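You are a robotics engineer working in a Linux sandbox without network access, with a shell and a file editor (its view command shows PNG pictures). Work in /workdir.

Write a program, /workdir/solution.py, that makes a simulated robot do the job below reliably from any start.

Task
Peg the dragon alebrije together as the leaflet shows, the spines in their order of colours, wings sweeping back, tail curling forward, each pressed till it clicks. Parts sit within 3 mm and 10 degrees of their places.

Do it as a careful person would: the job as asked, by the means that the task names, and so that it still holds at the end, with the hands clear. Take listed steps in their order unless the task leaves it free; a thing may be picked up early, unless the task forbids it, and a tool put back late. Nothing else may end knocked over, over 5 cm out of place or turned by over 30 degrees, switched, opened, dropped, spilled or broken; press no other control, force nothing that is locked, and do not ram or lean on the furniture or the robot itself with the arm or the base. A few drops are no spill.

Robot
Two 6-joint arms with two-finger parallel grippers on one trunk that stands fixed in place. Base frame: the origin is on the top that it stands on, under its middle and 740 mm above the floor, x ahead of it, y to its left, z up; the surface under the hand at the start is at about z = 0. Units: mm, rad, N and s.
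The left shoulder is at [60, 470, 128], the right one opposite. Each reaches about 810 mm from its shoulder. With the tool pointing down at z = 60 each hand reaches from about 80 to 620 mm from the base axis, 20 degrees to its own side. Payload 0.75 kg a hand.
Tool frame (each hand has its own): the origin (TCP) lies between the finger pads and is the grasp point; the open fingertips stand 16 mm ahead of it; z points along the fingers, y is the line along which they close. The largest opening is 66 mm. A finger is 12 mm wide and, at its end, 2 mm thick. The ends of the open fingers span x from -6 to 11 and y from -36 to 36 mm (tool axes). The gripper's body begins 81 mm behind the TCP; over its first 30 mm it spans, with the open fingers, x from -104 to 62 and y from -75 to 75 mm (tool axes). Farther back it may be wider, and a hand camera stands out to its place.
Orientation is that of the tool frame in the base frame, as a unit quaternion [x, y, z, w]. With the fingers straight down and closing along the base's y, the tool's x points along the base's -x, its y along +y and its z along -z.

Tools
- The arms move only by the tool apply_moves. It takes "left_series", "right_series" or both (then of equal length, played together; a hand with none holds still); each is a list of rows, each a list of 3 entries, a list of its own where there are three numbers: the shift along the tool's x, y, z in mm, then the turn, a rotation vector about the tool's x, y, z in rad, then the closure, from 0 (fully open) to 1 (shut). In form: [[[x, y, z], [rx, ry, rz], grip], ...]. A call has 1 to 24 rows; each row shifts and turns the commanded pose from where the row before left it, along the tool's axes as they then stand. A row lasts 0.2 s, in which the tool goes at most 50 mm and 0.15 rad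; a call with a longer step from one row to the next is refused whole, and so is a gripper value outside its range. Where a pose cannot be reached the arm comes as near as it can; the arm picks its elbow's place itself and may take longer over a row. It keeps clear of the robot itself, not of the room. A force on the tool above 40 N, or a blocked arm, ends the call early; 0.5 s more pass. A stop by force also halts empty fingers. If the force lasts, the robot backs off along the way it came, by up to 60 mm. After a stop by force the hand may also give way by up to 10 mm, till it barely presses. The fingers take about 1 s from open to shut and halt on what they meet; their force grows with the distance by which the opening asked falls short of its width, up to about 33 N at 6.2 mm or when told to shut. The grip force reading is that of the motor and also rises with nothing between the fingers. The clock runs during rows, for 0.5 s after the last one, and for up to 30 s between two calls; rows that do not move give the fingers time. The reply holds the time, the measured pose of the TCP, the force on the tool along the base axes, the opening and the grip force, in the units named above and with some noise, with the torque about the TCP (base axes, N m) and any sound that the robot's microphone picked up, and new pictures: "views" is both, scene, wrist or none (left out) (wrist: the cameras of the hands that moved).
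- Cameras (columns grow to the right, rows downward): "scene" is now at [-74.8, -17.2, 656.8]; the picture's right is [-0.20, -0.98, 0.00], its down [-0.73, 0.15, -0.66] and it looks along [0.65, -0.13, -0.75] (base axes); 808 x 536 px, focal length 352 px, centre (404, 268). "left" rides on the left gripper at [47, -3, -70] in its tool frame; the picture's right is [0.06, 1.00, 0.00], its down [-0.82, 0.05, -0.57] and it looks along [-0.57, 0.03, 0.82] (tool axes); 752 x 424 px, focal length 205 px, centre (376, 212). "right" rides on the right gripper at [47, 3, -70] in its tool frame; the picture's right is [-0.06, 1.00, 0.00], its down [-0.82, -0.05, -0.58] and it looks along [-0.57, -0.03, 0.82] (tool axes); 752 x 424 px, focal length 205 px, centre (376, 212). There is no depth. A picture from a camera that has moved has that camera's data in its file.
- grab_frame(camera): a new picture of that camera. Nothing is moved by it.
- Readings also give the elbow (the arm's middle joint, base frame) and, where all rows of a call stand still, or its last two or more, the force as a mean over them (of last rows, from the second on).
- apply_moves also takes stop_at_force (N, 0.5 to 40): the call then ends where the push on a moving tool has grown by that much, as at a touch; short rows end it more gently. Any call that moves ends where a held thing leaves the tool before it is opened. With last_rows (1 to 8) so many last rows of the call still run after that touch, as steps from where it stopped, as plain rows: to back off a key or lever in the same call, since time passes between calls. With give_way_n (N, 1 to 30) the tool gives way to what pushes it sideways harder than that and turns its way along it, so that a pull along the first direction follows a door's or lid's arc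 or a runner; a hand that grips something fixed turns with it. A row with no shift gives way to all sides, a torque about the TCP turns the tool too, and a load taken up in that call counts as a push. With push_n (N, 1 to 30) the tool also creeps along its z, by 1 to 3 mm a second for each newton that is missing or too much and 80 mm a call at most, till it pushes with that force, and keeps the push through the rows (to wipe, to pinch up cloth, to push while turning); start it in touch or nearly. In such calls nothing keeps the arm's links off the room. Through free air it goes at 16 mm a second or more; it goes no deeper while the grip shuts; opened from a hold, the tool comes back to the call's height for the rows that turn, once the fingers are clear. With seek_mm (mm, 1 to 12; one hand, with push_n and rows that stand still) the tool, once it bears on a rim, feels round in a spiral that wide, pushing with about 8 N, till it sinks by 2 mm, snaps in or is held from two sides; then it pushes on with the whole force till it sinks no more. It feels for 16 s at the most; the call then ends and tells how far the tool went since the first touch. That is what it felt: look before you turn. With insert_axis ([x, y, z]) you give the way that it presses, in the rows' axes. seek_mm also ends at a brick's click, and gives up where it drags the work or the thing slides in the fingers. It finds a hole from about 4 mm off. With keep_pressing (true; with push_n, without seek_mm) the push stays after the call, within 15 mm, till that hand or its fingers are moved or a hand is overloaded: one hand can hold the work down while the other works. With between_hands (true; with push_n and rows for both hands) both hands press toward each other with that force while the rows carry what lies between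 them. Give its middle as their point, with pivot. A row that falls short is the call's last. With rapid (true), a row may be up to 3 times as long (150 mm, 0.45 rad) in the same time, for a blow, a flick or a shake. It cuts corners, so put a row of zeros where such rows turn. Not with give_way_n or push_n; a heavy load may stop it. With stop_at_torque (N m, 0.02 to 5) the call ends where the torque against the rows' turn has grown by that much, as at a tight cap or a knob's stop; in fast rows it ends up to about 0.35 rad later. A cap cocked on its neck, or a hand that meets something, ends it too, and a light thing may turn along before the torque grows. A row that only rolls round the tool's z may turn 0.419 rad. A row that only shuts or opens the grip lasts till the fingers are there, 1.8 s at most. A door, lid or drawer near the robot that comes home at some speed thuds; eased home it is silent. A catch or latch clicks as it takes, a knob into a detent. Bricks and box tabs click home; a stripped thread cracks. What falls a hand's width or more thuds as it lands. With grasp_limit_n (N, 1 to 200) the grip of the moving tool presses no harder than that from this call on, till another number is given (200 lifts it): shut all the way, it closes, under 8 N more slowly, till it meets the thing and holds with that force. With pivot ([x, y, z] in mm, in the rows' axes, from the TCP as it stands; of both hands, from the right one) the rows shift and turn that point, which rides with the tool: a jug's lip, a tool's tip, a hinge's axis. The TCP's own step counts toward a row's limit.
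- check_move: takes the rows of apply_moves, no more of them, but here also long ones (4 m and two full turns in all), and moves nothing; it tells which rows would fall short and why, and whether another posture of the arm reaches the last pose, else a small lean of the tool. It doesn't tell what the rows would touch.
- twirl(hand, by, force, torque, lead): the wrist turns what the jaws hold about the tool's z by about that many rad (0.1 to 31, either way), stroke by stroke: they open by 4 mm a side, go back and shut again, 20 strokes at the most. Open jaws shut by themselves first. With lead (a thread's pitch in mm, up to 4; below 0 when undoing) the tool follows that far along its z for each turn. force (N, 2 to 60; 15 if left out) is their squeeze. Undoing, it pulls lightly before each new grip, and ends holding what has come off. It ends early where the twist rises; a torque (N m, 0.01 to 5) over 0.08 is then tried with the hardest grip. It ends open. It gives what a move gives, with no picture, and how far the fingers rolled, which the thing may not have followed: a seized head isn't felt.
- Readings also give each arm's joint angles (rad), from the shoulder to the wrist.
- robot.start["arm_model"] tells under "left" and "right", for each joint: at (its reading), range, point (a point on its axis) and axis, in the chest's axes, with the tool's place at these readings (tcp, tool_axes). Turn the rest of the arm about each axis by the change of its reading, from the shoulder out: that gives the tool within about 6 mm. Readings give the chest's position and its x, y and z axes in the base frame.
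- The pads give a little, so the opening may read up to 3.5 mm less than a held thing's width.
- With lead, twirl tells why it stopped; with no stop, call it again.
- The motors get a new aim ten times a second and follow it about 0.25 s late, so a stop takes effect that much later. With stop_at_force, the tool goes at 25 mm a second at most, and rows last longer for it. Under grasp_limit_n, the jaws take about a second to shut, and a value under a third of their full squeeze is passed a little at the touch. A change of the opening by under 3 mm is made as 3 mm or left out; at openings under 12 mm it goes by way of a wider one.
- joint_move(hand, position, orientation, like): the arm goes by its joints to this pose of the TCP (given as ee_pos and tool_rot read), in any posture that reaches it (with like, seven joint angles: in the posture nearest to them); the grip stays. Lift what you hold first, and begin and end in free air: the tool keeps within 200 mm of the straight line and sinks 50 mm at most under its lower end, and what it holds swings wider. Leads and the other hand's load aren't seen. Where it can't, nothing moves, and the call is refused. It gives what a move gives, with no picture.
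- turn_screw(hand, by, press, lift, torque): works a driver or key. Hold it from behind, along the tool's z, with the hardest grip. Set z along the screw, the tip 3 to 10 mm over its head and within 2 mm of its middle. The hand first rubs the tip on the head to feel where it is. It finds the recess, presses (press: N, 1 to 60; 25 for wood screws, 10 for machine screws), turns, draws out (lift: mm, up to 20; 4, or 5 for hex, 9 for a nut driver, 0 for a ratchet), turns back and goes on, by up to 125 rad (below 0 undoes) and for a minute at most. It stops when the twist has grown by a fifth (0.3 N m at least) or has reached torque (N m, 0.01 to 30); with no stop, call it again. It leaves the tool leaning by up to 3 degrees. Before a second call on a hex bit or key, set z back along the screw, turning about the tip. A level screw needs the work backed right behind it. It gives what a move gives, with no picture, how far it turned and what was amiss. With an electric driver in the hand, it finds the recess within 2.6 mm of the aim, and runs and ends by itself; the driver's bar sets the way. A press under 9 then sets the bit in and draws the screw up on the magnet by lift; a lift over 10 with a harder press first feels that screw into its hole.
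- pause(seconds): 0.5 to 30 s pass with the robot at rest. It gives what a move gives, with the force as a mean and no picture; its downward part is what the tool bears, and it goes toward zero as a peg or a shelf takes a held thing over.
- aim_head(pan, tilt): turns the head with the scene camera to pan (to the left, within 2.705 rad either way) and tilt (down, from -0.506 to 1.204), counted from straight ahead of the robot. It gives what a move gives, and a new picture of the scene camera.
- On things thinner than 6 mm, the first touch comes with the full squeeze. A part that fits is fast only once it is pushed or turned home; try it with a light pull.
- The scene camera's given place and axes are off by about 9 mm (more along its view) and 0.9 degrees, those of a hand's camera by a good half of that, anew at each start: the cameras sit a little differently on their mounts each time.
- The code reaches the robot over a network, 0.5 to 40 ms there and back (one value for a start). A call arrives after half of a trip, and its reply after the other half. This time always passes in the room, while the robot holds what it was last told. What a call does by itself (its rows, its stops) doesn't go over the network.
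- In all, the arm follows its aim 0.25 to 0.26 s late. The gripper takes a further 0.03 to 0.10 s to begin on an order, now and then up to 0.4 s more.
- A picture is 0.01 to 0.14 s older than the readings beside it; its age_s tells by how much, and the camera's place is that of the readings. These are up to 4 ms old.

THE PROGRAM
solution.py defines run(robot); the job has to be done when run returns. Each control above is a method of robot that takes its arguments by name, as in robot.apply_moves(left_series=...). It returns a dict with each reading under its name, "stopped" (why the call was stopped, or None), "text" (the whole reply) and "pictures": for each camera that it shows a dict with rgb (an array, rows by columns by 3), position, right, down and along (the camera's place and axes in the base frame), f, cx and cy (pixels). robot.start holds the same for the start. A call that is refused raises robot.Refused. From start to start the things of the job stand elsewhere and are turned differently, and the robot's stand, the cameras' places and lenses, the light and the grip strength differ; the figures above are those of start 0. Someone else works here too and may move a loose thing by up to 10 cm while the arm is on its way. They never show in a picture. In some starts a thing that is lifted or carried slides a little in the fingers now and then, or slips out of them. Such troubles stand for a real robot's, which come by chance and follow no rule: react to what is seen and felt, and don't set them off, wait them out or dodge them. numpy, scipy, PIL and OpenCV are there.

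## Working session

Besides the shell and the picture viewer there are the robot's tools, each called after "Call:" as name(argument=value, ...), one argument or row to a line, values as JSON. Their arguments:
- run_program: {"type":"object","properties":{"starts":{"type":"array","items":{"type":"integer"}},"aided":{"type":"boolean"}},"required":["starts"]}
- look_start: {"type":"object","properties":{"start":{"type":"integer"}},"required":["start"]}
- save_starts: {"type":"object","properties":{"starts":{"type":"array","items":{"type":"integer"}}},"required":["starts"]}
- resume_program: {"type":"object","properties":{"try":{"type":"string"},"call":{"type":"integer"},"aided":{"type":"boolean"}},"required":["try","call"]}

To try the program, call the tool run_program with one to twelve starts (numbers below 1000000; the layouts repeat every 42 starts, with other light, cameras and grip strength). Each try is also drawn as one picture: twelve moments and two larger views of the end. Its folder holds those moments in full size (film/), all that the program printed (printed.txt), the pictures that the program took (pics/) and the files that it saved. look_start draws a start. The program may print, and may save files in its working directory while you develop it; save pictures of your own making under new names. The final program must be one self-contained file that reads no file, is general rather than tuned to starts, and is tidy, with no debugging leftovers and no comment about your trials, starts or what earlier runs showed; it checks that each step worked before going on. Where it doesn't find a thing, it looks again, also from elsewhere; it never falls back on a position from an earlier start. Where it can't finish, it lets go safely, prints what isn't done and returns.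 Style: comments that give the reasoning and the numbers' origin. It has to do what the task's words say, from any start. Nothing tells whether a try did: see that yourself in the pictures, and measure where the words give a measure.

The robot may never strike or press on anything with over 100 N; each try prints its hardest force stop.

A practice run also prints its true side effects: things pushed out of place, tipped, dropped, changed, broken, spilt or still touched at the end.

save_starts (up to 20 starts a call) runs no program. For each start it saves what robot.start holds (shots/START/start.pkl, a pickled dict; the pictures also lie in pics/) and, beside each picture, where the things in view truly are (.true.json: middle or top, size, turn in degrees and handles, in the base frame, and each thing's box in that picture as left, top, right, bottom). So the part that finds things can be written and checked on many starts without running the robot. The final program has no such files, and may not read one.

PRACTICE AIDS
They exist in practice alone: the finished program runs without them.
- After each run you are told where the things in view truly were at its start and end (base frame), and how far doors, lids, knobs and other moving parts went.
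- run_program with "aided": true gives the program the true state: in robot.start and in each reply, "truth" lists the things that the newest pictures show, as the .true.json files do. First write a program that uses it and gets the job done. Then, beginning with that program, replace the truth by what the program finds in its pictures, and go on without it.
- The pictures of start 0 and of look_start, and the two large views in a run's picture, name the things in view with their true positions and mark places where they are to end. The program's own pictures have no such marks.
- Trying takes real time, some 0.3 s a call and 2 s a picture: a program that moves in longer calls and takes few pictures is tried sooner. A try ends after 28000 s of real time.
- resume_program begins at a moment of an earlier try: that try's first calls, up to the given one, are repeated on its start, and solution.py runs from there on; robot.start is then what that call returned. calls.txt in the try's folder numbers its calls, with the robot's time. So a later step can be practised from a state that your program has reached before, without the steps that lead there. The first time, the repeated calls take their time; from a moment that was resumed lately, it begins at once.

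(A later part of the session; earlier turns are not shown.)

```bash
cd /workdir; cat src/a_geom.py src/c_rig.py
```

```text
import cv2
import numpy as np
from scipy import ndimage
from scipy.optimize import least_squares, linear_sum_assignment
from scipy.spatial.transform import Rotation

# ---------------------------------------------------------------------------
# Frames: 4 x 4 matrices, in mm and rad.
# ---------------------------------------------------------------------------


def frame(axes=np.eye(3), origin=(0, 0, 0)):
    T = np.eye(4)
    T[:3, :3], T[:3, 3] = axes, origin
    return T


def shift(x=0.0, y=0.0, z=0.0):
    return frame(origin=(x, y, z))


def turn(x=0.0, y=0.0, z=0.0):
    return frame(Rotation.from_rotvec([x, y, z]).as_matrix())


def from6(v):
    return shift(*v[:3]) @ turn(*v[3:6])


def to6(T):
    return np.r_[T[:3, 3], Rotation.from_matrix(T[:3, :3]).as_rotvec()]


def inv(T):
    return frame(T[:3, :3].T, -T[:3, :3].T @ T[:3, 3])


def carry(T, points):
    return np.asarray(points, float) @ T[:3, :3].T + T[:3, 3]


def on_table(x, y, yaw):
    return shift(x, y) @ turn(z=yaw)


def yaw_of(T):
    return np.arctan2(T[1, 0], T[0, 0])


def wrap(angle):
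    return (angle + np.pi) % (2 * np.pi) - np.pi


def jacobian(function, x, step=1e-4):
    base = function(x)
    return base, np.array([function(x + step * e) - base for e in np.eye(len(x))]).T / step


DOWN = frame(np.diag([-1.0, 1.0, -1.0]))  # fingers down, hand camera on the -x side

# ---------------------------------------------------------------------------
# The arms, and what is learnt about their errors
# ---------------------------------------------------------------------------


class Arm:
    """One arm. Its "read" poses are those of the motors; "true" ones are corrected by the cameras."""
    # Friction: a joint that turns back rests until its aim has moved this far (rad; measured, on the low side).
    BACKLASH = np.array([0.003, 0.014, 0.014, 0.005, 0.007, 0.006])

    def __init__(self, rig, name, first):
        start = rig.robot.start
        model = start["arm_model"][name]
        points = np.array(model["point"], float)
        self.rig, self.name = rig, name
        self.side = 1 if name == "left" else -1
        self.errors = slice(first, first + 13)  # in the filter: 6 joint offsets, the camera's mount and lens
        self.shoulder = points[1] + start["chest position"]
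        self.upper, self.fore = np.linalg.norm(points[3] - points[1]), np.linalg.norm(points[5] - points[3])
        self.hand = np.linalg.norm(model["tcp"] - points[5])
        upper = points[3] - points[1]
        self.crank = np.arctan2(upper @ np.cross(model["axis"][1], [0, 0, 1]), upper[2]) - model["at"][1]
        self.take(start)
        self.command, self.grip = self.read, 0.0
        self.taken_up = self.BACKLASH / 2
        self.mount = inv(self.read) @ camera_pose(start["pictures"][name])
        self.fingers = inv(self.mount)  # in the camera's frame

    def take(self, reply):
        axes = Rotation.from_quat(reply[self.name + "_tool_rot"]).as_matrix()
        self.read = frame(axes, reply[self.name + "_ee_pos"])
        self.opening = reply[self.name + "_grip_width"]
        self.force = np.array(reply.get(self.name + "_mean force", reply[self.name + "_force"]), float)

    def forward(self, q):
        T = shift(*self.shoulder) @ turn(z=q[0]) @ turn(y=q[1] + self.crank) @ shift(z=self.upper)
        T = T @ turn(y=q[2] - self.crank) @ shift(z=self.fore)
        return T @ turn(z=q[3]) @ turn(y=q[4]) @ turn(z=q[5]) @ shift(z=self.hand)

    def joints(self, T):
        """Elbow-up joint angles for a pose; beyond reach, those of the stretched arm."""
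        wrist = carry(T, [0, 0, -self.hand]) - self.shoulder
        bend = (wrist @ wrist - self.upper ** 2 - self.fore ** 2) / (2 * self.upper * self.fore)
        bend = np.arccos(np.clip(bend, -1, 1))
        lean = (np.arctan2(np.hypot(*wrist[:2]), wrist[2])
                - np.arctan2(self.fore * np.sin(bend), self.upper + self.fore * np.cos(bend)))
        azimuth = np.arctan2(wrist[1], wrist[0])
        M = (turn(z=azimuth) @ turn(y=lean + bend))[:3, :3].T @ T[:3, :3]
        return np.array([azimuth, lean - self.crank, bend + self.crank, np.arctan2(M[1, 2], M[0, 2]),
                         np.arccos(np.clip(M[2, 2], -1, 1)), np.arctan2(M[2, 1], -M[2, 0])])

    def slack(self, T):
        """Least room (rad) to a joint's limit, the stretched elbow or the straight wrist."""
        q = self.joints(T)
        return min(q[1] + 1.8, 1.22 - q[1], q[2] - 0.4, 3.1 - q[2], 2.0 - abs(q[3]),
                   q[4] - 0.15, 2.199 - q[4], 3.05 - abs(q[5]))

    def camera(self, read=None, state=None):
        read = self.read if read is None else read
        error = (self.rig.state if state is None else state)[self.errors]
        q = self.joints(read)
        return self.forward(q + error[:6]) @ inv(self.forward(q)) @ read @ self.mount @ from6(error[6:12])

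    def tool(self, read=None):
        return self.camera(read) @ self.fingers

    def reading_for(self, target):
        read = target
        for _ in range(3):
            read = read @ inv(self.tool(read)) @ target
        return read

    def view(self, picture):
        return View(picture, self.camera(), self.zoom)

    @property
    def zoom(self):
        return 1 + self.rig.state[self.errors][-1]

    def rows(self, goals, stride=30.0, swing=0.13):
        """Rows along straight lines through read poses; the wrist turns the way that its joints allow."""
        rows, here = [], self.command
        for goal in goals:
            start, q0, q1 = here, self.joints(here), self.joints(goal)
            way = goal[:3, 3] - start[:3, 3]
            direct = np.linalg.norm(to6(inv(start) @ goal)[3:])
            by_joints = max(direct, abs(q1[5] - q0[5])) > 0.6

            def between(share):
                if by_joints:
                    return frame(self.forward(q0 + share * (q1 - q0))[:3, :3], start[:3, 3] + share * way)
                return start @ from6(share * to6(inv(start) @ goal))

            probe = [between(s) for s in np.linspace(0, 1, 9)]
            turning = 8 * max(np.linalg.norm(to6(inv(a) @ b)[3:]) for a, b in zip(probe, probe[1:]))
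            count = int(max(np.linalg.norm(way) / stride, turning / swing)) + 1
            for k in range(1, count + 1):
                step = to6(inv(here) @ between(k / count))
                step[:3] = step[:3].round(1)  # as the robot rounds them
                rows.append([step[:3].tolist(), step[3:].tolist(), self.grip])
                here = here @ from6(step)
        return rows

    def still(self, count):
        return [[[0, 0, 0], [0, 0, 0], self.grip] for _ in range(count)]

    def play(self, rows, look=False, **options):
        """Send rows, 24 to a call. After a stop, the command is taken to be where the tool is."""
        for k in range(0, len(rows), 24):
            views = "wrist" if look and k + 24 >= len(rows) else "none"
            reply = self.rig.call("apply_moves", views=views, **{self.name + "_series": rows[k:k + 24]}, **options)
            for row in rows[k:k + 24]:
                before, self.command = self.joints(self.command), self.command @ from6(row[0] + row[1])
                self.taken_up = np.clip(self.taken_up + self.joints(self.command) - before, 0, self.BACKLASH)
            if reply["stopped"]:
                self.command = self.read
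                break
        return reply

    def move(self, *targets, stride=30.0, rest=0, **options):
        return self.play(self.rows([self.reading_for(t) for t in targets], stride) + self.still(rest), **options)

    def slide(self, way, stride=2.0, **options):
        """Shift the command. A row is off by about 5 % of its length, so rows are short."""
        return self.play(self.rows([shift(*way) @ self.command], stride), **options)

    def steer(self, error, **options):
        """One step of a descent, by shifts alone: the robot rounds its turns to about 0.01 rad.

        Shoulder and elbow have a centimetre of backlash, so they are never asked to turn back.
        """
        q, out = self.joints(self.read), np.r_[self.read[:2, 3] - self.shoulder[:2], 0]
        radius = np.linalg.norm(out)
        out, across = out / radius, np.array([-out[1], out[0], 0]) / radius
        drop = max(-error[2], 0.0)
        per_drop, per_reach = ((self.joints(shift(*way) @ self.read) - q)[1:3] for way in ([0, 0, -1], out))
        limits = -drop * np.maximum(per_drop, 0.0003) / per_reach
        swing = error @ across / radius
        if abs(swing) > 0.0005:
            swing += self.BACKLASH[0] - self.taken_up[0] if swing > 0 else -self.taken_up[0]
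        return self.slide(np.clip(error @ out, *sorted(limits)) * out + swing * radius * across - [0, 0, drop], **options)

    def open_to(self, width, **options):
        self.grip = float(np.clip(1 - width / 66, 0, 1))
        return self.play(self.still(2), **options)

    def look(self):
        return self.play(self.still(1), look=True)["pictures"][self.name]


class Rig:
    """The robot, with a Kalman filter over its errors and the places of the things on the table."""
    SCENE = slice(26, 33)
    THINGS = {"dragon": slice(33, 36), "left board": slice(36, 39), "right board": slice(39, 42)}

    def __init__(self, robot):
        self.robot = robot
        self.state = np.zeros(42)
        # The stated errors: a few degrees over the joints, half a degree and some mm in a camera's mount.
        arm = [0.015, 0.015, 0.015, 0.03, 0.03, 0.04] + [7] * 3 + [0.006] * 3 + [0.008]
        self.covariance = np.diag(np.array(arm * 2 + [9] * 3 + [0.016] * 3 + [0.008] + [30, 30, 0.2] * 3, float) ** 2)
        self.left, self.right = self.arms = Arm(self, "left", 0), Arm(self, "right", 13)

    def call(self, name, **arguments):
        reply = getattr(self.robot, name)(**arguments)
        for arm in self.arms:
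            if arm.name + "_ee_pos" in reply:
                arm.take(reply)
        return reply

    def place(self, thing):
        return on_table(*self.state[self.THINGS[thing]])

    def forget(self, thing, T=None):
        """Treat a thing as moved, to T if that is given."""
        part = self.THINGS[thing]
        if T is not None:
            self.state[part] = T[0, 3], T[1, 3], yaw_of(T)
        self.covariance[part, :] = self.covariance[:, part] = 0
        self.covariance[part, part] = np.diag([30.0, 30.0, 0.2]) ** 2

    def update(self, eye, thing, seen, evidence):
        """Take in a thing's pose as seen in the frame of a camera (an arm's, or the head's).

        Returns False where it fits no flat place on the table, as when the thing is tilted.
        """
        part, zoom, size = self.THINGS[thing], eye.zoom, len(self.state)

        def misfit(x):
            change = to6(inv(eye.camera(state=x) @ from6(x[size:]) @ seen) @ on_table(*x[part]))
            return evidence @ np.r_[change, (1 + x[eye.errors][-1]) / zoom - 1, 1]

        # A single camera pose scatters by about 0.3 mm and 0.1 degrees round the model.
        scatter = np.diag([0.35] * 3 + [0.002] * 3) ** 2
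        for moved in (False, True):
            if moved:
                self.forget(thing, eye.camera() @ seen)
            x = self.state
            for _ in range(2):
                r, J = jacobian(misfit, np.r_[x, np.zeros(6)])
                H = J[:, :size]
                r = r + H @ (self.state - x)
                S = H @ self.covariance @ H.T + J[:, size:] @ scatter @ J[:, size:].T + np.eye(7)
                gain = self.covariance @ H.T @ np.linalg.inv(S)
                x = self.state - gain @ r
            if r @ np.linalg.solve(S, r) < 27:  # chi-square of 7 values, passed once in 3000
                self.state, self.covariance = x, self.covariance - gain @ S @ gain.T
                return True
        return False

    def spread(self, eye, thing):
        """Standard deviations of a thing's expected pose before a camera, allowing for a small push."""
        part, T = self.THINGS[thing], inv(eye.camera()) @ self.place(thing)
        _, J = jacobian(lambda x: to6(inv(eye.camera(state=x) @ T) @ on_table(*x[part])), self.state)
        return np.sqrt(np.diag(J @ self.covariance @ J.T) + np.array([8, 8, 0.7, 0.004, 0.004, 0.05]) ** 2)
```

```bash
cd /workdir; cat src/b_vision.py
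```

```text
# ---------------------------------------------------------------------------
# Pictures
# ---------------------------------------------------------------------------


class View:
    """A picture with the pinhole camera that took it (x right, y down, z ahead)."""

    def __init__(self, picture, pose, zoom=1.0):
        self.rgb = np.asarray(picture["rgb"], np.float32)[..., :3]
        self.pose = pose
        self.f = picture["f"] * zoom
        self.centre = np.array([picture["cx"], picture["cy"]]) - 0.5  # to pixel indices

    def project(self, points, T=np.eye(4)):
        p = carry(inv(self.pose) @ T, points)
        return self.f * p[..., :2] / np.maximum(p[..., 2:], 1.0) + self.centre

    def holds(self, uv, margin=2):
        size = np.array(self.rgb.shape[1::-1])
        return np.all((uv >= margin) & (uv < size - 1 - margin), axis=-1)

    def sample(self, uv, image=None):
        flat = np.asarray(uv, np.float32).reshape(-1, uv.shape[-2], 2)
        image = self.rgb if image is None else image
        out = cv2.remap(image, flat, None, cv2.INTER_LINEAR, borderMode=cv2.BORDER_REPLICATE)
        return out.reshape(uv.shape[:-1] + image.shape[2:])


def camera_pose(picture):
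    axes = np.array([picture["right"], picture["down"], picture["along"]], float).T
    return frame(Rotation.from_matrix(axes).as_matrix(), picture["position"])


def fit_pose(view, T, spread, points, uv, normals=None, noise=0.3, start=None):
    """Pose that brings model points onto their pixels, or onto the edges through them.

    T with its spread (6 standard deviations, in its own axes) is what is expected. Returns the
    pose, each point's miss in px, and the picture's evidence: a 7 x 8 matrix E such that
    |E @ (change of pose, relative change of focal length, 1)| is the misfit in standard deviations.
    """
    def miss(pose, zoom=0.0):
        d = (view.project(points, pose) - view.centre) * (1 + zoom) + view.centre - uv
        return d if normals is None else np.sum(d * normals, axis=1, keepdims=True)

    pose = T if start is None else start
    prior = np.diag(1 / np.asarray(spread, float) ** 2)
    noise *= max(1.0, len(points) / 40) ** 0.5  # close neighbours share their errors
    for scale in (4, 2.5, 1.5, 1, 0.7, 0.7, None):  # a Cauchy weight (px) that narrows as the fit closes in
        r, J = jacobian(lambda v: miss(pose @ from6(v), v[6]).ravel(), np.zeros(7))
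        size = np.linalg.norm(r.reshape(len(points), -1), axis=1)
        weight = np.repeat(1 / (noise * np.hypot(1, size / (scale or 0.7))), len(r) // len(points))
        r, J = weight * r, weight[:, None] * J
        if scale is None:
            return pose, size, np.linalg.qr(np.vstack([np.c_[J, r], np.zeros((8, 8))]), mode="r")[:7]
        J = J[:, :6]
        pose = pose @ from6(-np.linalg.solve(J.T @ J + prior, J.T @ r + prior @ to6(inv(T) @ pose)))


def trace_edge(view, T, a, b, inside, reach, strength):
    """Follow the straight model edge a-b in the picture, at most reach px from its expected place.

    strength(inner colours, outer colours) rates a step from 0 to 1. The line with the best sum
    wins, so wood grain and parts standing in front of the edge do not mislead. Returns the
    model points, their pixels, the edge's normals and the mean rating along the line.
    """
    points = np.linspace(a, b, 60)
    uv = view.project(points, T)
    keep = view.holds(uv, 4) & (carry(inv(view.pose) @ T, points)[:, 2] > 15)
    length = np.linalg.norm(uv[keep][-1] - uv[keep][0]) if keep.sum() > 5 else 0
    if length < 6:
        return np.zeros((0, 3)), np.zeros((0, 2)), np.zeros((0, 2)), 0.0
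    stride = max(1, int(2 * keep.sum() / length))
    points, uv = points[keep][::stride], uv[keep][::stride]
    along = (uv[-1] - uv[0]) / np.linalg.norm(uv[-1] - uv[0])
    normal = np.array([-along[1], along[0]])
    normal *= np.sign(normal @ (uv[0] - view.project(np.array(inside, float), T)))
    steps = np.arange(-2 * int(reach) - 8, 2 * int(reach) + 9)  # half pixels
    colours = view.sample(uv[:, None] + 0.5 * steps[:, None] * normal)
    smooth = ndimage.uniform_filter1d(colours, 3, axis=1)
    rating = strength(smooth[:, :-8], smooth[:, 8:])[:, 4:-4]
    rating = rating * (0.8 + 0.2 * np.tanh(np.abs(smooth[:, 7:-9] - smooth[:, 9:-7]).sum(2) / 60))
    share = (uv - uv[0]) @ along / ((uv[-1] - uv[0]) @ along)
    ends = np.arange(rating.shape[1])
    pairs = np.array([(i, j) for i in ends for j in ends if abs(i - j) <= 4 + 0.25 * length])
    lines = np.rint(pairs[:, :1] * (1 - share) + pairs[:, 1:] * share).astype(int)
    rows = np.arange(len(uv))
    line = lines[np.argmax(rating[rows, lines].sum(1))]
    # The step lies where the colour is half way from the inner to the outer one.
    window = colours[rows[:, None], line[:, None] + 8 + np.arange(-5, 6)]
    inner, outer = window[:, :2].mean(1), window[:, -2:].mean(1)
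    span = outer - inner
    mix = np.einsum("nkc,nc->nk", window - inner[:, None], span) / (np.sum(span ** 2, 1)[:, None] + 1e-6)
    offset = 0.5 * (steps[line + 8] + np.sum(0.5 - np.clip(mix[:, 1:-1], 0, 1), axis=1))
    good = rating[rows, line] > 0.35
    return (points[good], (uv + offset[:, None] * normal)[good], np.tile(normal, (good.sum(), 1)),
            rating[rows, line].mean())


def brightness_step(inner, outer):
    return np.log((inner.sum(-1) + 20) / (outer.sum(-1) + 20))


# Outline of a finger in the tool frame, y counted outward from its gripping face: the tip's
# two inner corners, the end of the far edge, the tip's outer corner, the end of the outer edge.
# Triangulated from hand pictures; it agrees with the stated 12 mm width and 2 mm tip.
FINGER = np.array([[7.1, 0, 15.8], [-2.6, 0, 16], [-11.8, 0, -40], [7.1, 1.7, 15.8], [14, 7.9, -10]])
FINGER_EDGES = ((3, 4, 0.06, 0.9), (0, 1, 0.2, 0.8), (1, 2, 0.05, 0.85))


def finger_edges(opening):
    for side in (-1, 1):
        corners = (FINGER + [0, opening / 2 - 0.5, 0]) * [1, side, 1]
        for i, j, first, last in FINGER_EDGES:
            a, d = corners[i], corners[j] - corners[i]
            yield a + first * d, a + last * d, corners.mean(0)


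def darker_inside(inner, outer):
    return np.clip(-brightness_step(inner, outer) / 0.6, 0, 1) * (inner.max(-1) < 110)


def find_fingers(shots):
    """Pose of the fingers in the tool frame that the camera data name, from (view, opening) pairs.

    The camera's stated place is off by up to about a centimetre, far more than a slot forgives.
    """
    axis = np.arange(-21, 21.1, 1.5)
    tries = np.stack(np.meshgrid(axis, axis, axis), -1).reshape(-1, 3)
    rating = 0
    for view, opening in shots:  # several backgrounds, since a dark one hides the fingers
        soft = cv2.GaussianBlur(view.rgb, (0, 0), 1.5)
        for a, b, inside in finger_edges(opening):
            p, q, c = view.project(np.array([a, b, inside]))
            normal = np.array([p[1] - q[1], q[0] - p[0]]) / np.linalg.norm(q - p)
            normal *= 4 * np.sign(normal @ (p - c))
            uv = view.project(np.linspace(a, b, 5) + tries[:, None])
            rating += darker_inside(view.sample(uv - normal, soft), view.sample(uv + normal, soft)).mean(1)
    T = shift(*tries[np.argmax(rating)])
    for reach in (8, 3):
        found = [trace_edge(v, T, a, b, c, reach, darker_inside) for v, w in shots for a, b, c in finger_edges(w)]
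        points, uv, normals = (np.concatenate([f[k] for f in found]) for k in range(3))
        if len(points) < 40:
            return None
        T, miss, _ = fit_pose(view, np.eye(4), [6, 6, 6, 0.004, 0.004, 0.004], points, uv, normals, 0.4, T)
    return T if np.mean(miss < 1) > 0.7 and np.mean([f[3] for f in found]) > 0.5 else None


# ---------------------------------------------------------------------------
# The drying boards
# ---------------------------------------------------------------------------

BOARD = np.array([[-100, -60, 18], [100, -60, 18], [100, 60, 18], [-100, 60, 18]], float)


def yellowness(rgb):
    """About 0.045 higher on the pale boards than on the oak top, whatever the light and shade."""
    return np.log(rgb + 8) @ np.array([-0.62, 1.0, -0.38], np.float32)


def fit_board(view, T, spread, reach):
    """Pose of a board from the four edges of its top, or None where they are not seen."""
    inner = np.stack(np.meshgrid(np.linspace(-85, 85, 12), np.linspace(-48, 48, 8), [18]), -1).reshape(-1, 3)
    pose = T
    for reach in (reach, max(3, reach / 3), 3):
        uv = view.project(inner, pose)
        if view.holds(uv).sum() < 10:
            return None
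        wood = np.median(yellowness(view.sample(uv[view.holds(uv)])))
        eye = carry(inv(pose), view.pose[:3, 3])
        found = []
        for a, b in zip(BOARD, np.roll(BOARD, -1, axis=0)):
            side_shows = (eye - a)[:2] @ (a + b)[:2] > 4 * np.linalg.norm((a + b)[:2])

            def strength(inner, outer):
                lighter = np.clip(brightness_step(inner, outer) / 0.2, -0.5, 1)
                paler = np.clip((yellowness(inner) - yellowness(outer)) / 0.035, -0.5, 1)
                rating = lighter if side_shows else 0.6 * paler + 0.4 * lighter
                plain = (np.abs(yellowness(inner) - wood) < 0.035) & (np.abs(yellowness(outer) - wood) < 0.11)
                return rating * plain * (brightness_step(inner, outer) < 1.3)

            found.append(trace_edge(view, pose, a, b, (0, 0, 18), reach, strength))
        found = [f for f in found if f[3] > 0.15 and len(f[0]) > 6]
        if len(found) < 2:
            return None
        points, uv, normals = (np.concatenate([f[k] for f in found]) for k in range(3))
        pose, miss, evidence = fit_pose(view, T, spread, points, uv, normals, 0.4, pose)
    close = points[miss < 1]
    long_edges, ends = np.sum(np.abs(close[:, 1]) > 59.9), np.sum(np.abs(close[:, 0]) > 99.9)
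    return (pose, evidence) if long_edges > 15 and ends > 8 and len(close) > 0.7 * len(points) else None


# ---------------------------------------------------------------------------
# The dragon's body: origin on the table under its middle, x toward the tail.
# All figures are triangulated from hand pictures and scaled to its 321 x 124 mm.
# ---------------------------------------------------------------------------

SLOTS = np.array([[-38 + 24.5 * k, 0, z] for k, z in enumerate([84.6, 87.2, 87.8, 87.7, 86.8, 85.0, 82.4])]
                 + [[-122, -13.5, 118.9], [-122, 13.5, 118.9], [-86, -20, 122.4], [-86, 20, 122.4],
                    [140, 0, 77.7], [-13.5, -29, 83.7], [-13.5, 29, 83.7]])
# Cross sections: x, half width, height of the ridge. The neck lies between -69 and -58.
SECTIONS = np.array([
    [-160, 12, 104.3], [-143, 21, 111.7], [-122, 29, 119.6], [-90, 33, 124.2], [-76, 32, 122.8],
    [-69, 28, 120.9], [-58, 24, 81.8], [-38, 34, 85.0], [-12, 41, 87.5], [25, 43.5, 88.0],
    [60, 41, 86.9], [90, 36, 84.6], [120, 29, 81.0], [145, 20, 76.9], [158, 13, 72.7]])


def upper_side(x, y):
    """Points of the dragon's upper side, and whether they lie on its well-measured middle part."""
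    width, ridge = (np.interp(x, SECTIONS[:, 0], SECTIONS[:, k]) for k in (1, 2))
    u = np.minimum(np.abs(y) / width, 1)
    z = ridge - width * (np.where(x < -63, 0.05, 0.11) * u ** 2 + 0.3 * u ** 6)
    return np.stack([x, y, z], -1), (u < 0.86) & (np.abs(x) < 157) & ((x < -70) | (x > -56))


def find_slots(view):
    """Centres of black blobs with a cream ring round them."""
    low, high, grey = view.rgb.min(2), view.rgb.max(2), view.rgb.mean(2)
    cream = cv2.dilate(cv2.GaussianBlur(low, (0, 0), 0.8), np.ones((15, 15), np.uint8))
    dark = (grey < 0.5 * cream) & (high - low < 0.3 * cream) & (cream > 70)
    _, labels, boxes, _ = cv2.connectedComponentsWithStats(dark.astype(np.uint8), connectivity=4)
    square, centres = np.ones((3, 3), np.uint8), []
    for label, (x, y, w, h, area) in enumerate(boxes):
        if label == 0 or not 8 <= area <= 1500 or not view.holds(np.array([[x, y], [x + w, y + h]]), 4).all():
            continue
        box = np.s_[y - 4:y + h + 4, x - 4:x + w + 4]
        blob = (labels[box] == label).astype(np.uint8)
        grown = cv2.dilate(blob, square)
        ring = cv2.dilate(grown, square) > grown
        level = np.median(cream[box][blob > 0])
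        if np.mean(low[box][ring] > 0.68 * level) < 0.8 or np.percentile(grey[box][blob > 0], 25) > 0.35 * level:
            continue
        light, black = np.median(grey[box][ring]), np.percentile(grey[box][blob > 0], 40)
        weight = np.maximum(np.clip((light - grey[box]) / (light - black), 0, 1) * grown, cv2.erode(blob, square))
        centres.append(np.array(ndimage.center_of_mass(weight))[::-1] + [x - 4, y - 4])
    return np.array(centres).reshape(-1, 2)


def fit_slots(view, T, spread):
    """Pose of the bare dragon from the pattern of its slots, or None."""
    seen = find_slots(view)
    if len(seen) < 8:
        return None

    def pair(uv, limit):
        distance = np.linalg.norm(uv[:, None] - seen, axis=2)
        near = distance.min(1) < limit
        return near, seen[distance.argmin(1)[near]]

    tries = [T @ on_table(x, y, a) for x in range(-32, 33, 4) for y in range(-32, 33, 4)
             for a in np.radians(range(-12, 13, 3))]
    uv = np.array([view.project(SLOTS, t) for t in tries])
    rating = np.exp(-(np.linalg.norm(uv[:, :, None] - seen, axis=3).min(2) / 7) ** 2).sum(1)
    best = None
    for index in np.argsort(-rating)[:8]:
        pose = tries[index]
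        for limit in (11, 7, 4):
            near, pixels = pair(view.project(SLOTS, pose), limit)
            if near.sum() < 6:
                break
            pose, miss, evidence = fit_pose(view, T, spread, SLOTS[near], pixels, None, 0.15, pose)
        else:
            count = np.sum(miss < 1)
            if count >= 9 and (best is None or count > best[0]):
                best = count, pose, evidence
    return best and best[1:]


class Paint:
    """The dragon's painted pattern as seen from above, learnt while its slots are still empty.

    Later pictures show few free slots; the pattern still gives the whole pose, and it does
    not repeat, so one slot is never taken for its neighbour.
    """
    CELL = 0.7  # mm, about what a pixel of a hand camera covers at work

    def __init__(self):
        self.points, self.valid = upper_side(*self.grid(0))
        self.colour = np.zeros(self.points.shape, np.float32)
        self.weight = np.zeros(self.valid.shape, np.float32)

    def grid(self, border):
        return np.meshgrid(self.CELL * np.arange(-230 - border, 231 + border),
                           self.CELL * np.arange(-60 - border, 61 + border))

    def learn(self, view, T):
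        uv = view.project(self.points, T)
        ray = carry(inv(T), view.pose[:3, 3]) - self.points
        steep = np.clip(ray[..., 2] / np.linalg.norm(ray, axis=2), 0, 1)
        black = cv2.morphologyEx((view.rgb.max(2) < 85).astype(np.uint8), cv2.MORPH_OPEN, np.ones((5, 5)))
        _, labels, boxes, _ = cv2.connectedComponentsWithStats(black)
        fingers = cv2.dilate(black * (boxes[labels, 4] > 2000).astype(np.uint8), np.ones((9, 9)))
        weight = view.holds(uv) * (view.sample(uv, fingers) == 0) * steep ** 10 * (steep > 0.6)
        self.colour += view.sample(uv) * weight[..., None]
        self.weight += weight

    def match(self, view, T, reach):
        """Patches of the pattern, and the pixels where they show within reach mm of pose T."""
        half, border = 10, int(reach / self.CELL) + 1
        pattern = self.colour / (self.weight[..., None] + 1e-9)
        x, y = self.grid(border)
        # The step down at the neck would tear the picture apart, so head and back are unrolled separately.
        unrolled = []
        for low, high in ((-157, -70), (-56, 157)):
            surface = upper_side(np.clip(x, low, high), y)[0]
            surface[..., 0] = x
            uv = view.project(surface, T)
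            unrolled.append((uv, view.sample(uv), view.holds(uv, 14)))
        usable = ndimage.uniform_filter((self.valid & (self.weight > 1e-3)).astype(float), 2 * half + 1) > 0.9
        points, pixels = [], []
        for i in range(half, usable.shape[0] - half, 9):
            for j in range(half, usable.shape[1] - half, 9):
                uv, image, shown = unrolled[int(self.points[i, j, 0] > -63)]
                patch = pattern[i - half:i + half + 1, j - half:j + half + 1]
                if not usable[i, j] or not shown[i + border, j + border] or patch.std((0, 1)).max() < 25:
                    continue
                size = half + 2 * border + 1
                score = cv2.matchTemplate(image[i - half:i + size, j - half:j + size], patch, cv2.TM_CCOEFF_NORMED)
                r, c = np.unravel_index(np.argmax(score), score.shape)
                if score[r, c] < 0.8 or not (0 < r < 2 * border and 0 < c < 2 * border):
                    continue
                peak = [k + 0.5 * (s[0] - s[2]) / (s[0] - 2 * s[1] + s[2] - 1e-9)
                        for k, s in ((i + r, score[r - 1:r + 2, c]), (j + c, score[r, c - 1:c + 2]))]
                points.append(self.points[i, j])
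                pixels.append([ndimage.map_coordinates(uv[..., k], np.array(peak)[:, None], order=1)[0] for k in (0, 1)])
        return np.array(points).reshape(-1, 3), np.array(pixels).reshape(-1, 2)

    def fit(self, view, T, spread, reach):
        pose = T
        for reach in (reach, 4, 2):
            points, pixels = self.match(view, pose, reach)
            if len(points) < 10:
                return None
            if reach > 4:  # start from the shift that most patches agree on
                moved = pixels - view.project(points, pose)
                agree = np.linalg.norm(moved[:, None] - moved, axis=2) < 0.5 * reach
                chosen = agree[np.argmax(agree.sum(1))]
                points, pixels = points[chosen], pixels[chosen]
            pose, miss, evidence = fit_pose(view, T, spread, points, pixels, None, 0.4, pose)
        return (pose, evidence) if np.sum(miss < 1.2) >= max(12, 0.6 * len(miss)) else None
```

```bash
cd /workdir; cat dev/mk.sh dev/e_common.py dev/e4.py dev/dbg.py dev/sh.py
```

```text
#!/bin/bash
# mk.sh exp.py : experiment build
cd /workdir; cat src/a_geom.py src/b_vision.py src/c_rig.py "$@" dev/dbg.py > solution.py; python3 -m py_compile solution.py
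def aim(point,yaw,pitch=0.0,distance=170.0,above=0.3):
    T=turn(z=yaw)@DOWN@turn(y=pitch);a=0.61-above
    return shift(*(np.array(point)-carry(T,np.array([47,0,-70.])+distance*np.array([-np.sin(a),0,np.cos(a)]))))@T
def observe(rig,arm,thing,paint=None,pic=None,reach=15):
    view=arm.view(pic or arm.look());sp=rig.spread(arm,thing);T=rig.place(thing)
    r=(paint.fit(view,T,sp,reach) if paint else fit_slots(view,T,sp)) if thing=='dragon' else fit_board(view,T,sp,reach*1.5)
    if r is None: dbg('not seen',thing);return T
    Z=inv(view.pose)@r[0];ok=rig.update(arm,thing,Z,r[1]);dbg(arm.name,thing,'innov',d6(inv(T)@r[0]),ok,'->',rig.state[rig.THINGS[thing]]*[1,1,57.3],round(arm.zoom,4))
    return arm.camera()@Z
def setup(robot):
    rig=Rig(robot);TT=robot.start['truth'];g=lambda n:[t for t in TT if t['name']==n][0]
    t=g('dragon body');rig.forget('dragon',on_table(*t['centre'][:2],np.radians(t['yaw'])))
    t=g('purple spine');rig.forget('left board',on_table(*t['centre'][:2],np.radians(t['yaw']))@shift(0,-30))
    t=g('green tail');rig.forget('right board',on_table(*t['centre'][:2],np.radians(t['yaw']))@shift(-67.3,-30))
    paint=Paint()
    for arm in rig.arms: arm.move(shift(260,arm.side*330,250)@DOWN)
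    for arm in rig.arms:
        D=rig.place('dragon');ya=yaw_of(D);ya=wrap(ya+np.pi/2) if abs(wrap(ya+np.pi/2))<np.pi/2 else wrap(ya-np.pi/2)
        raw=[];fs=[]
        for k,(s,dy,pitch,dist) in enumerate(((-20,0,0,180),(-20,-0.5*arm.side,-0.35,200))):
            arm.move(aim(carry(D,[s,0,100]),ya+dy,pitch,dist));pic=arm.look()
            T=observe(rig,arm,'dragon',pic=pic)
            if T is not None: paint.learn(arm.view(pic),T)
        B=rig.place(arm.name+' board');shots=[];arm.move(shift(260,arm.side*330,250)@DOWN)
        for dy,pitch,w in((0,0,66),(np.pi/2,0,40),(0,-0.4,66)):
            arm.grip=1-w/66;arm.move(aim(carry(B,[0,0,18]),yaw_of(B)+dy,pitch,255 if arm.side<0 else 200))
            pic=arm.look();shots.append((pic,arm.opening))
            observe(rig,arm,arm.name+' board',pic=pic)
        F=find_fingers([(View(p,arm.mount,arm.zoom),w) for p,w in shots]);arm.fingers=inv(arm.mount)@F;dbg('fingers',d6(F),'cal',np.degrees(rig.state[arm.errors][:6]),d6(arm.mount@from6(rig.state[arm.errors][6:12])@arm.fingers))
    return rig,paint

def descend(arm,target,point=(0,0,0),heights=(20,12,7,3,0)):
    goal=carry(target,point);log=[]
    r=to6(target@inv(arm.tool()))[3:];p=carry(arm.command,point)
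    if np.linalg.norm(r)>0.012: arm.play(arm.rows([shift(*p)@turn(*r)@shift(*-p)@arm.command]))
    for h in heights:
        arm.steer(goal+[0,0,h]-carry(arm.tool(),point))
        log.append((carry(arm.tool(),point)-goal).round(1).tolist())
    dbg('  descend',log,d6(inv(target)@arm.tool())[3:])
def pick(rig,L,xy,G,opening=30):
    name=L.name+' board';B=rig.place(name);L.open_to(opening);part=B@shift(*xy,18)
    L.move(shift(z=130)@part@G,shift(z=45)@part@G,rest=1);B=observe(rig,L,name);part=B@shift(*xy,18)
    descend(L,part@G,heights=(25,12,5,0))
    held=inv(L.tool())@part;L.open_to(0);dbg('closed',L.opening,L.force,d6(G@held),d6(inv(part@G)@L.tool()))
    held=inv(G)@shift(*(to6(G@held)[:3]*[1,0,1]))
    T=L.tool()
    L.slide([0,0,30],4);dbg('lift',d6(inv(T)@L.tool()),L.force)
    L.move(shift(z=160)@T);return held
def lookat(point,direction,distance,up=(0,0,1),above=0.5):
    # camera at distance from the point, looking along direction; camera side of the hand toward up
    d=np.array(direction,float);d/=np.linalg.norm(d);x=np.array(up,float)-d*(d@up);x/=np.linalg.norm(x)
    T=frame(np.c_[x,np.cross(d,x),d])@turn(y=0.61-above)
    return shift(*(np.array(point)-distance*d-carry(T,[47,0,-70.])))@T
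def run(robot):
    rig,paint=setup(robot);L,R=rig.arms
    R.move(shift(230,-300,230)@DOWN)
    G=shift(z=22)@DOWN@shift(-2.5,0,0);flip=np.eye(4);slot=3
    held=pick(rig,L,(75,-30),G);D=rig.place('dragon');tip=carry(held,[0,0,-14])
    S=lambda:D@shift(*SLOTS[slot])
    tgt=lambda x,y,h:S()@shift(x,y,h+14)@flip@inv(held)
    L.move(tgt(0,0,80),tgt(0,0,35),rest=1);D=observe(rig,L,'dragon',paint)
    V=lookat(carry(S(),[0,0,10]),D[:3,:3]@[0,-1,-0.45],125);dbg('R slack',R.slack(V))
    R.move(shift(0,-30,90)@V,V,rest=2)
    def rep(): return carry(inv(S()),carry(L.tool(),tip))
    for i,(x,y) in enumerate(((0,0),(0,.7),(0,-.7),(.8,0),(-.8,0),(0,1.4),(0,-1.4),(1.6,0),(-1.6,0),(-2.4,0),(-0.5,0))):
        descend(L,tgt(x,y,1),tip,(18,10,5,2,0))
        if i==0: R.look();D=observe(rig,L,'dragon',paint)
        tr=[rep().round(1).tolist()]
        for k in range(5):
            L.slide([0,0,-2]);tr.append(rep().round(1).tolist())
            if tr[-1][2]>tr[0][2]-2*(k+1)+2.5: break
        dbg('PECK',(x,y),tr,L.force)
        R.look()
        if i==10: break
        L.slide([0,0,24],4);L.move(tgt(0,0,60));L.move(tgt(0,0,32),stride=6);D=observe(rig,L,'dragon',paint)
    for k in range(16):
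        r=L.slide([0,0,-2.5]);dbg('press',rep(),L.force,L.opening)
        if 'click' in r['text'] or L.force[2]>33: break
    R.look();L.slide([0,0,12]);L.open_to(25);L.move(shift(z=80)@L.tool());R.look();observe(rig,L,'dragon',paint)

# ---- development aids (not in the final file) ----
import pickle as _pk, traceback as _tb
np.set_printoptions(precision=2,suppress=True,linewidth=220)
_LOG=[];_TXT=open('dbg.txt','w');_ST={'t':0,'n':0}
def dbg(*a): print(f"[{_ST['n']} {_ST['t']:.0f}]",*a,file=_TXT,flush=True)
def d6(T): v=to6(T); v[3:]=np.degrees(v[3:]); return v
_call=Rig.call
def _logged(self,name,**kw):
    rep=_call(self,name,**kw);_ST['t']=rep.get('time',_ST['t']);_ST['n']+=name not in('grab_frame','check_move')
    d={k:v for k,v in rep.items() if k!='pictures'};d.update(call=name,n=_ST['n'],kw={k:v for k,v in kw.items() if 'series' not in k})
    d['pictures']={c:{**p,'rgb':cv2.imencode('.png',np.asarray(p['rgb']))[1]} for c,p in rep.get('pictures',{}).items()}
    d['cam']={a.name:a.camera() for a in self.arms};d['tool']={a.name:a.tool() for a in self.arms};d['zoom']={a.name:a.zoom for a in self.arms};d['state']=self.state.copy();d['cmd0']={a.name:a.command.copy() for a in self.arms};d['rows']={k:v for k,v in kw.items() if 'series' in k}
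    _LOG.append(d)
    extra=[l for l in rep['text'].split('\n') if not l.startswith(('time','left_','right_','left j','right j','chest','head','taken','stops so far','hardest'))]
    if extra or rep.get('stopped'): dbg('REPLY',rep.get('stopped'),extra)
    if d['pictures']: dbg('PIC',sum(len(e['pictures']) for e in _LOG)-1,*d['pictures'])
    _ST['rig']=self
    return rep
Rig.call=_logged
_run=run
def run(robot):
    try: _run(robot)
    except Exception: dbg(_tb.format_exc()); print(_tb.format_exc()[-600:])
    finally: _pk.dump(_LOG,open('log.pkl','wb'))
# sh.py run cols width crop(x0,y0,x1,y1|-) ids...
from lg import *
import sys
P=pics(load(sys.argv[1]));ids=[int(a) for a in sys.argv[5:]]
c=None if sys.argv[4]=='-' else [int(a) for a in sys.argv[4].split(',')]
mont([bgr(P[i][2])[c[1]:c[3],c[0]:c[2]] if c else bgr(P[i][2]) for i in ids],int(sys.argv[2]),int(sys.argv[3]),'/workdir/tmp/m.png',ids)
```

View /workdir/start0/pics/000_scene.png

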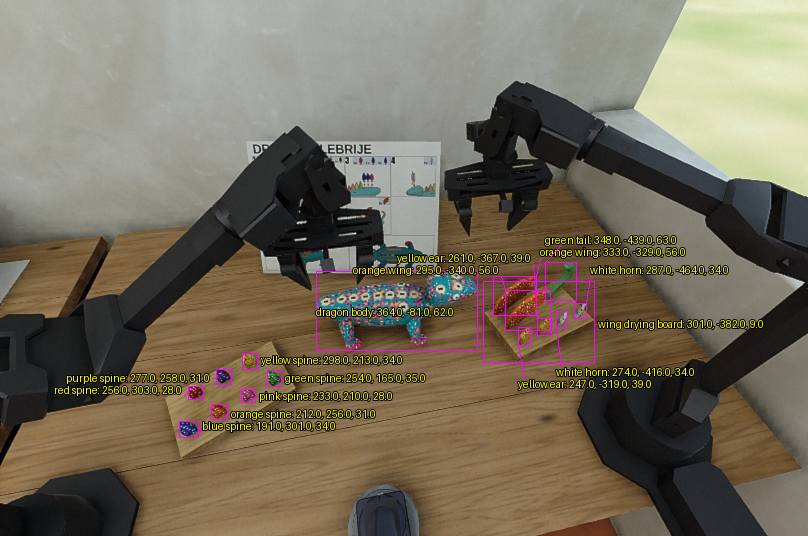

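```bash
cd /workdir; ls runs runs/016 runs/016/film | head -80; cat runs/016/dbg.txt | head -c 7000; cat dev/lg.py dev/mont.py dev/core.py dev/e3.py
```

```text
runs:
002_start1
005_start6
006_start6
007_start3
008_start6
009_start6
010_start6
011_start6
012_start6
013_start6
014_start3
015_start6
016_start3
017_start3
import pickle,numpy as np,cv2,glob
from mont import mont
np.set_printoptions(precision=2,suppress=True,linewidth=200)
def load(r): return pickle.load(open(glob.glob(f'/workdir/runs/{r}*/log.pkl')[0],'rb'))
class Pic(dict):
    def __getitem__(s,k):
        v=dict.__getitem__(s,k)
        return cv2.imdecode(v,1) if k=='rgb' and v.ndim<3 else v
def pics(L): return [(d,c,Pic(p)) for d in L for c,p in d['pictures'].items()]
def bgr(p): return np.ascontiguousarray(p['rgb'][:,:,::-1])
import sys,cv2,numpy as np
def mont(files,cols,w,out,labels=None):
    ims=[]
    for i,f in enumerate(files):
        im=cv2.imread(f) if isinstance(f,str) else f
        h=int(round(im.shape[0]*w/im.shape[1])); im=cv2.resize(im,(w,h),interpolation=cv2.INTER_AREA if w<im.shape[1] else cv2.INTER_CUBIC)
        if labels: cv2.putText(im,str(labels[i]),(4,16),0,0.5,(0,255,255),1)
        ims.append(im)
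    H=max(i.shape[0] for i in ims)
    ims=[np.pad(i,((0,H-i.shape[0]),(0,0),(0,0))) for i in ims]
    while len(ims)%cols: ims.append(np.zeros_like(ims[0]))
    cv2.imwrite(out,np.vstack([np.hstack(ims[i:i+cols]) for i in range(0,len(ims),cols)]))
import glob
for _f in sorted(glob.glob('/workdir/src/[a-z]_*.py')): exec(compile(open(_f).read(),_f,'exec'))
import pickle,time
from mont import mont
from lg import load,pics,bgr
def readpose(d,h): return frame(Rotation.from_quat(d[h+'_tool_rot']).as_matrix(),d[h+'_ee_pos'])
def d6(T): v=to6(T); v[3:]=np.degrees(v[3:]); return v
def vw(e):
    d,c,p=e; return View(p,d['cam'][c],d['zoom'][c]) if c!='scene' else View(p,camera_pose(p))
class Canvas:
    def __init__(s,v,k=2): s.k=k;s.v=v;s.im=cv2.resize(np.ascontiguousarray(v.rgb[...,::-1]).astype(np.uint8),None,fx=k,fy=k,interpolation=cv2.INTER_CUBIC)
    def px(s,uv): return np.rint(((np.array(uv)+.5)*s.k-.5)*16).astype(np.int32)
    def poly(s,X,T=np.eye(4),col=(0,0,255),closed=True): cv2.polylines(s.im,[s.px(s.v.project(np.array(X,float),T))],closed,col,1,cv2.LINE_AA,4);return s
    def dots(s,uv,col=(0,255,0),r=1):
        for p in s.px(uv): cv2.circle(s.im,(int(p[0]),int(p[1])),r*16,col,-1,cv2.LINE_AA,4)
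        return s
    def crop(s,x0,y0,x1,y1): return s.im[y0*s.k:y1*s.k,x0*s.k:x1*s.k]
def run(robot):
    rig=Rig(robot);L,R=rig.arms
    top=shift(230,40,215)@turn(z=0.3)@DOWN
    R.play(R.rows([shift(260,-330,250)@DOWN]))
    L.play(L.rows([shift(z=30)@top,top])+L.still(2))
    def go(*steps):
        rows=[];c=L.command
        for j,a in steps:
            e=np.zeros(6);e[j]=a*1e-3;q=L.joints(c);g=L.forward(q+e)@inv(L.forward(q))@c
            v=to6(inv(c)@g);v[:3]=v[:3].round(1);rows.append([v[:3].tolist(),v[3:].tolist(),0.0]);c=c@from6(v)
        L.play(rows)
    for j,big in((0,20),(1,45),(2,50),(3,30),(4,35)):
        q=L.joints(L.read);p0=L.read[:3,3].copy();c0=L.joints(L.command)[j];l0=c0-q[j]
        J=jacobian(lambda a:L.forward(a)[:3,3],q)[1][:,j];side=[]
        def lag():
            d=L.read[:3,3]-p0;a=d@J/(J@J);side.append(np.linalg.norm(d-a*J))
            return round(1e3*(l0+L.joints(L.command)[j]-c0-a),1)
        o=[]
        for k in range(14): go((j,big/12));o.append(lag())
        dbg(j,'small +',*o);o=[]
        for k in range(20): go((j,-big/12));o.append(lag())
        dbg(j,'small -',*o);o=[];u=[]
        for k in range(7): go((j,big));o.append(lag());go((j,-big));u.append(lag())
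        dbg(j,'big +',*o,'-',*u);o=[]
        for k in range(7): go((j,-big),(j,0),(j,big+.3*k));o.append(lag())
        dbg(j,'loop +',*o,'side %.1f'%max(side))ls: cannot access 'runs/016': No such file or directory
ls: cannot access 'runs/016/film': No such file or directory
cat: runs/016/dbg.txt: No such file or directory
```

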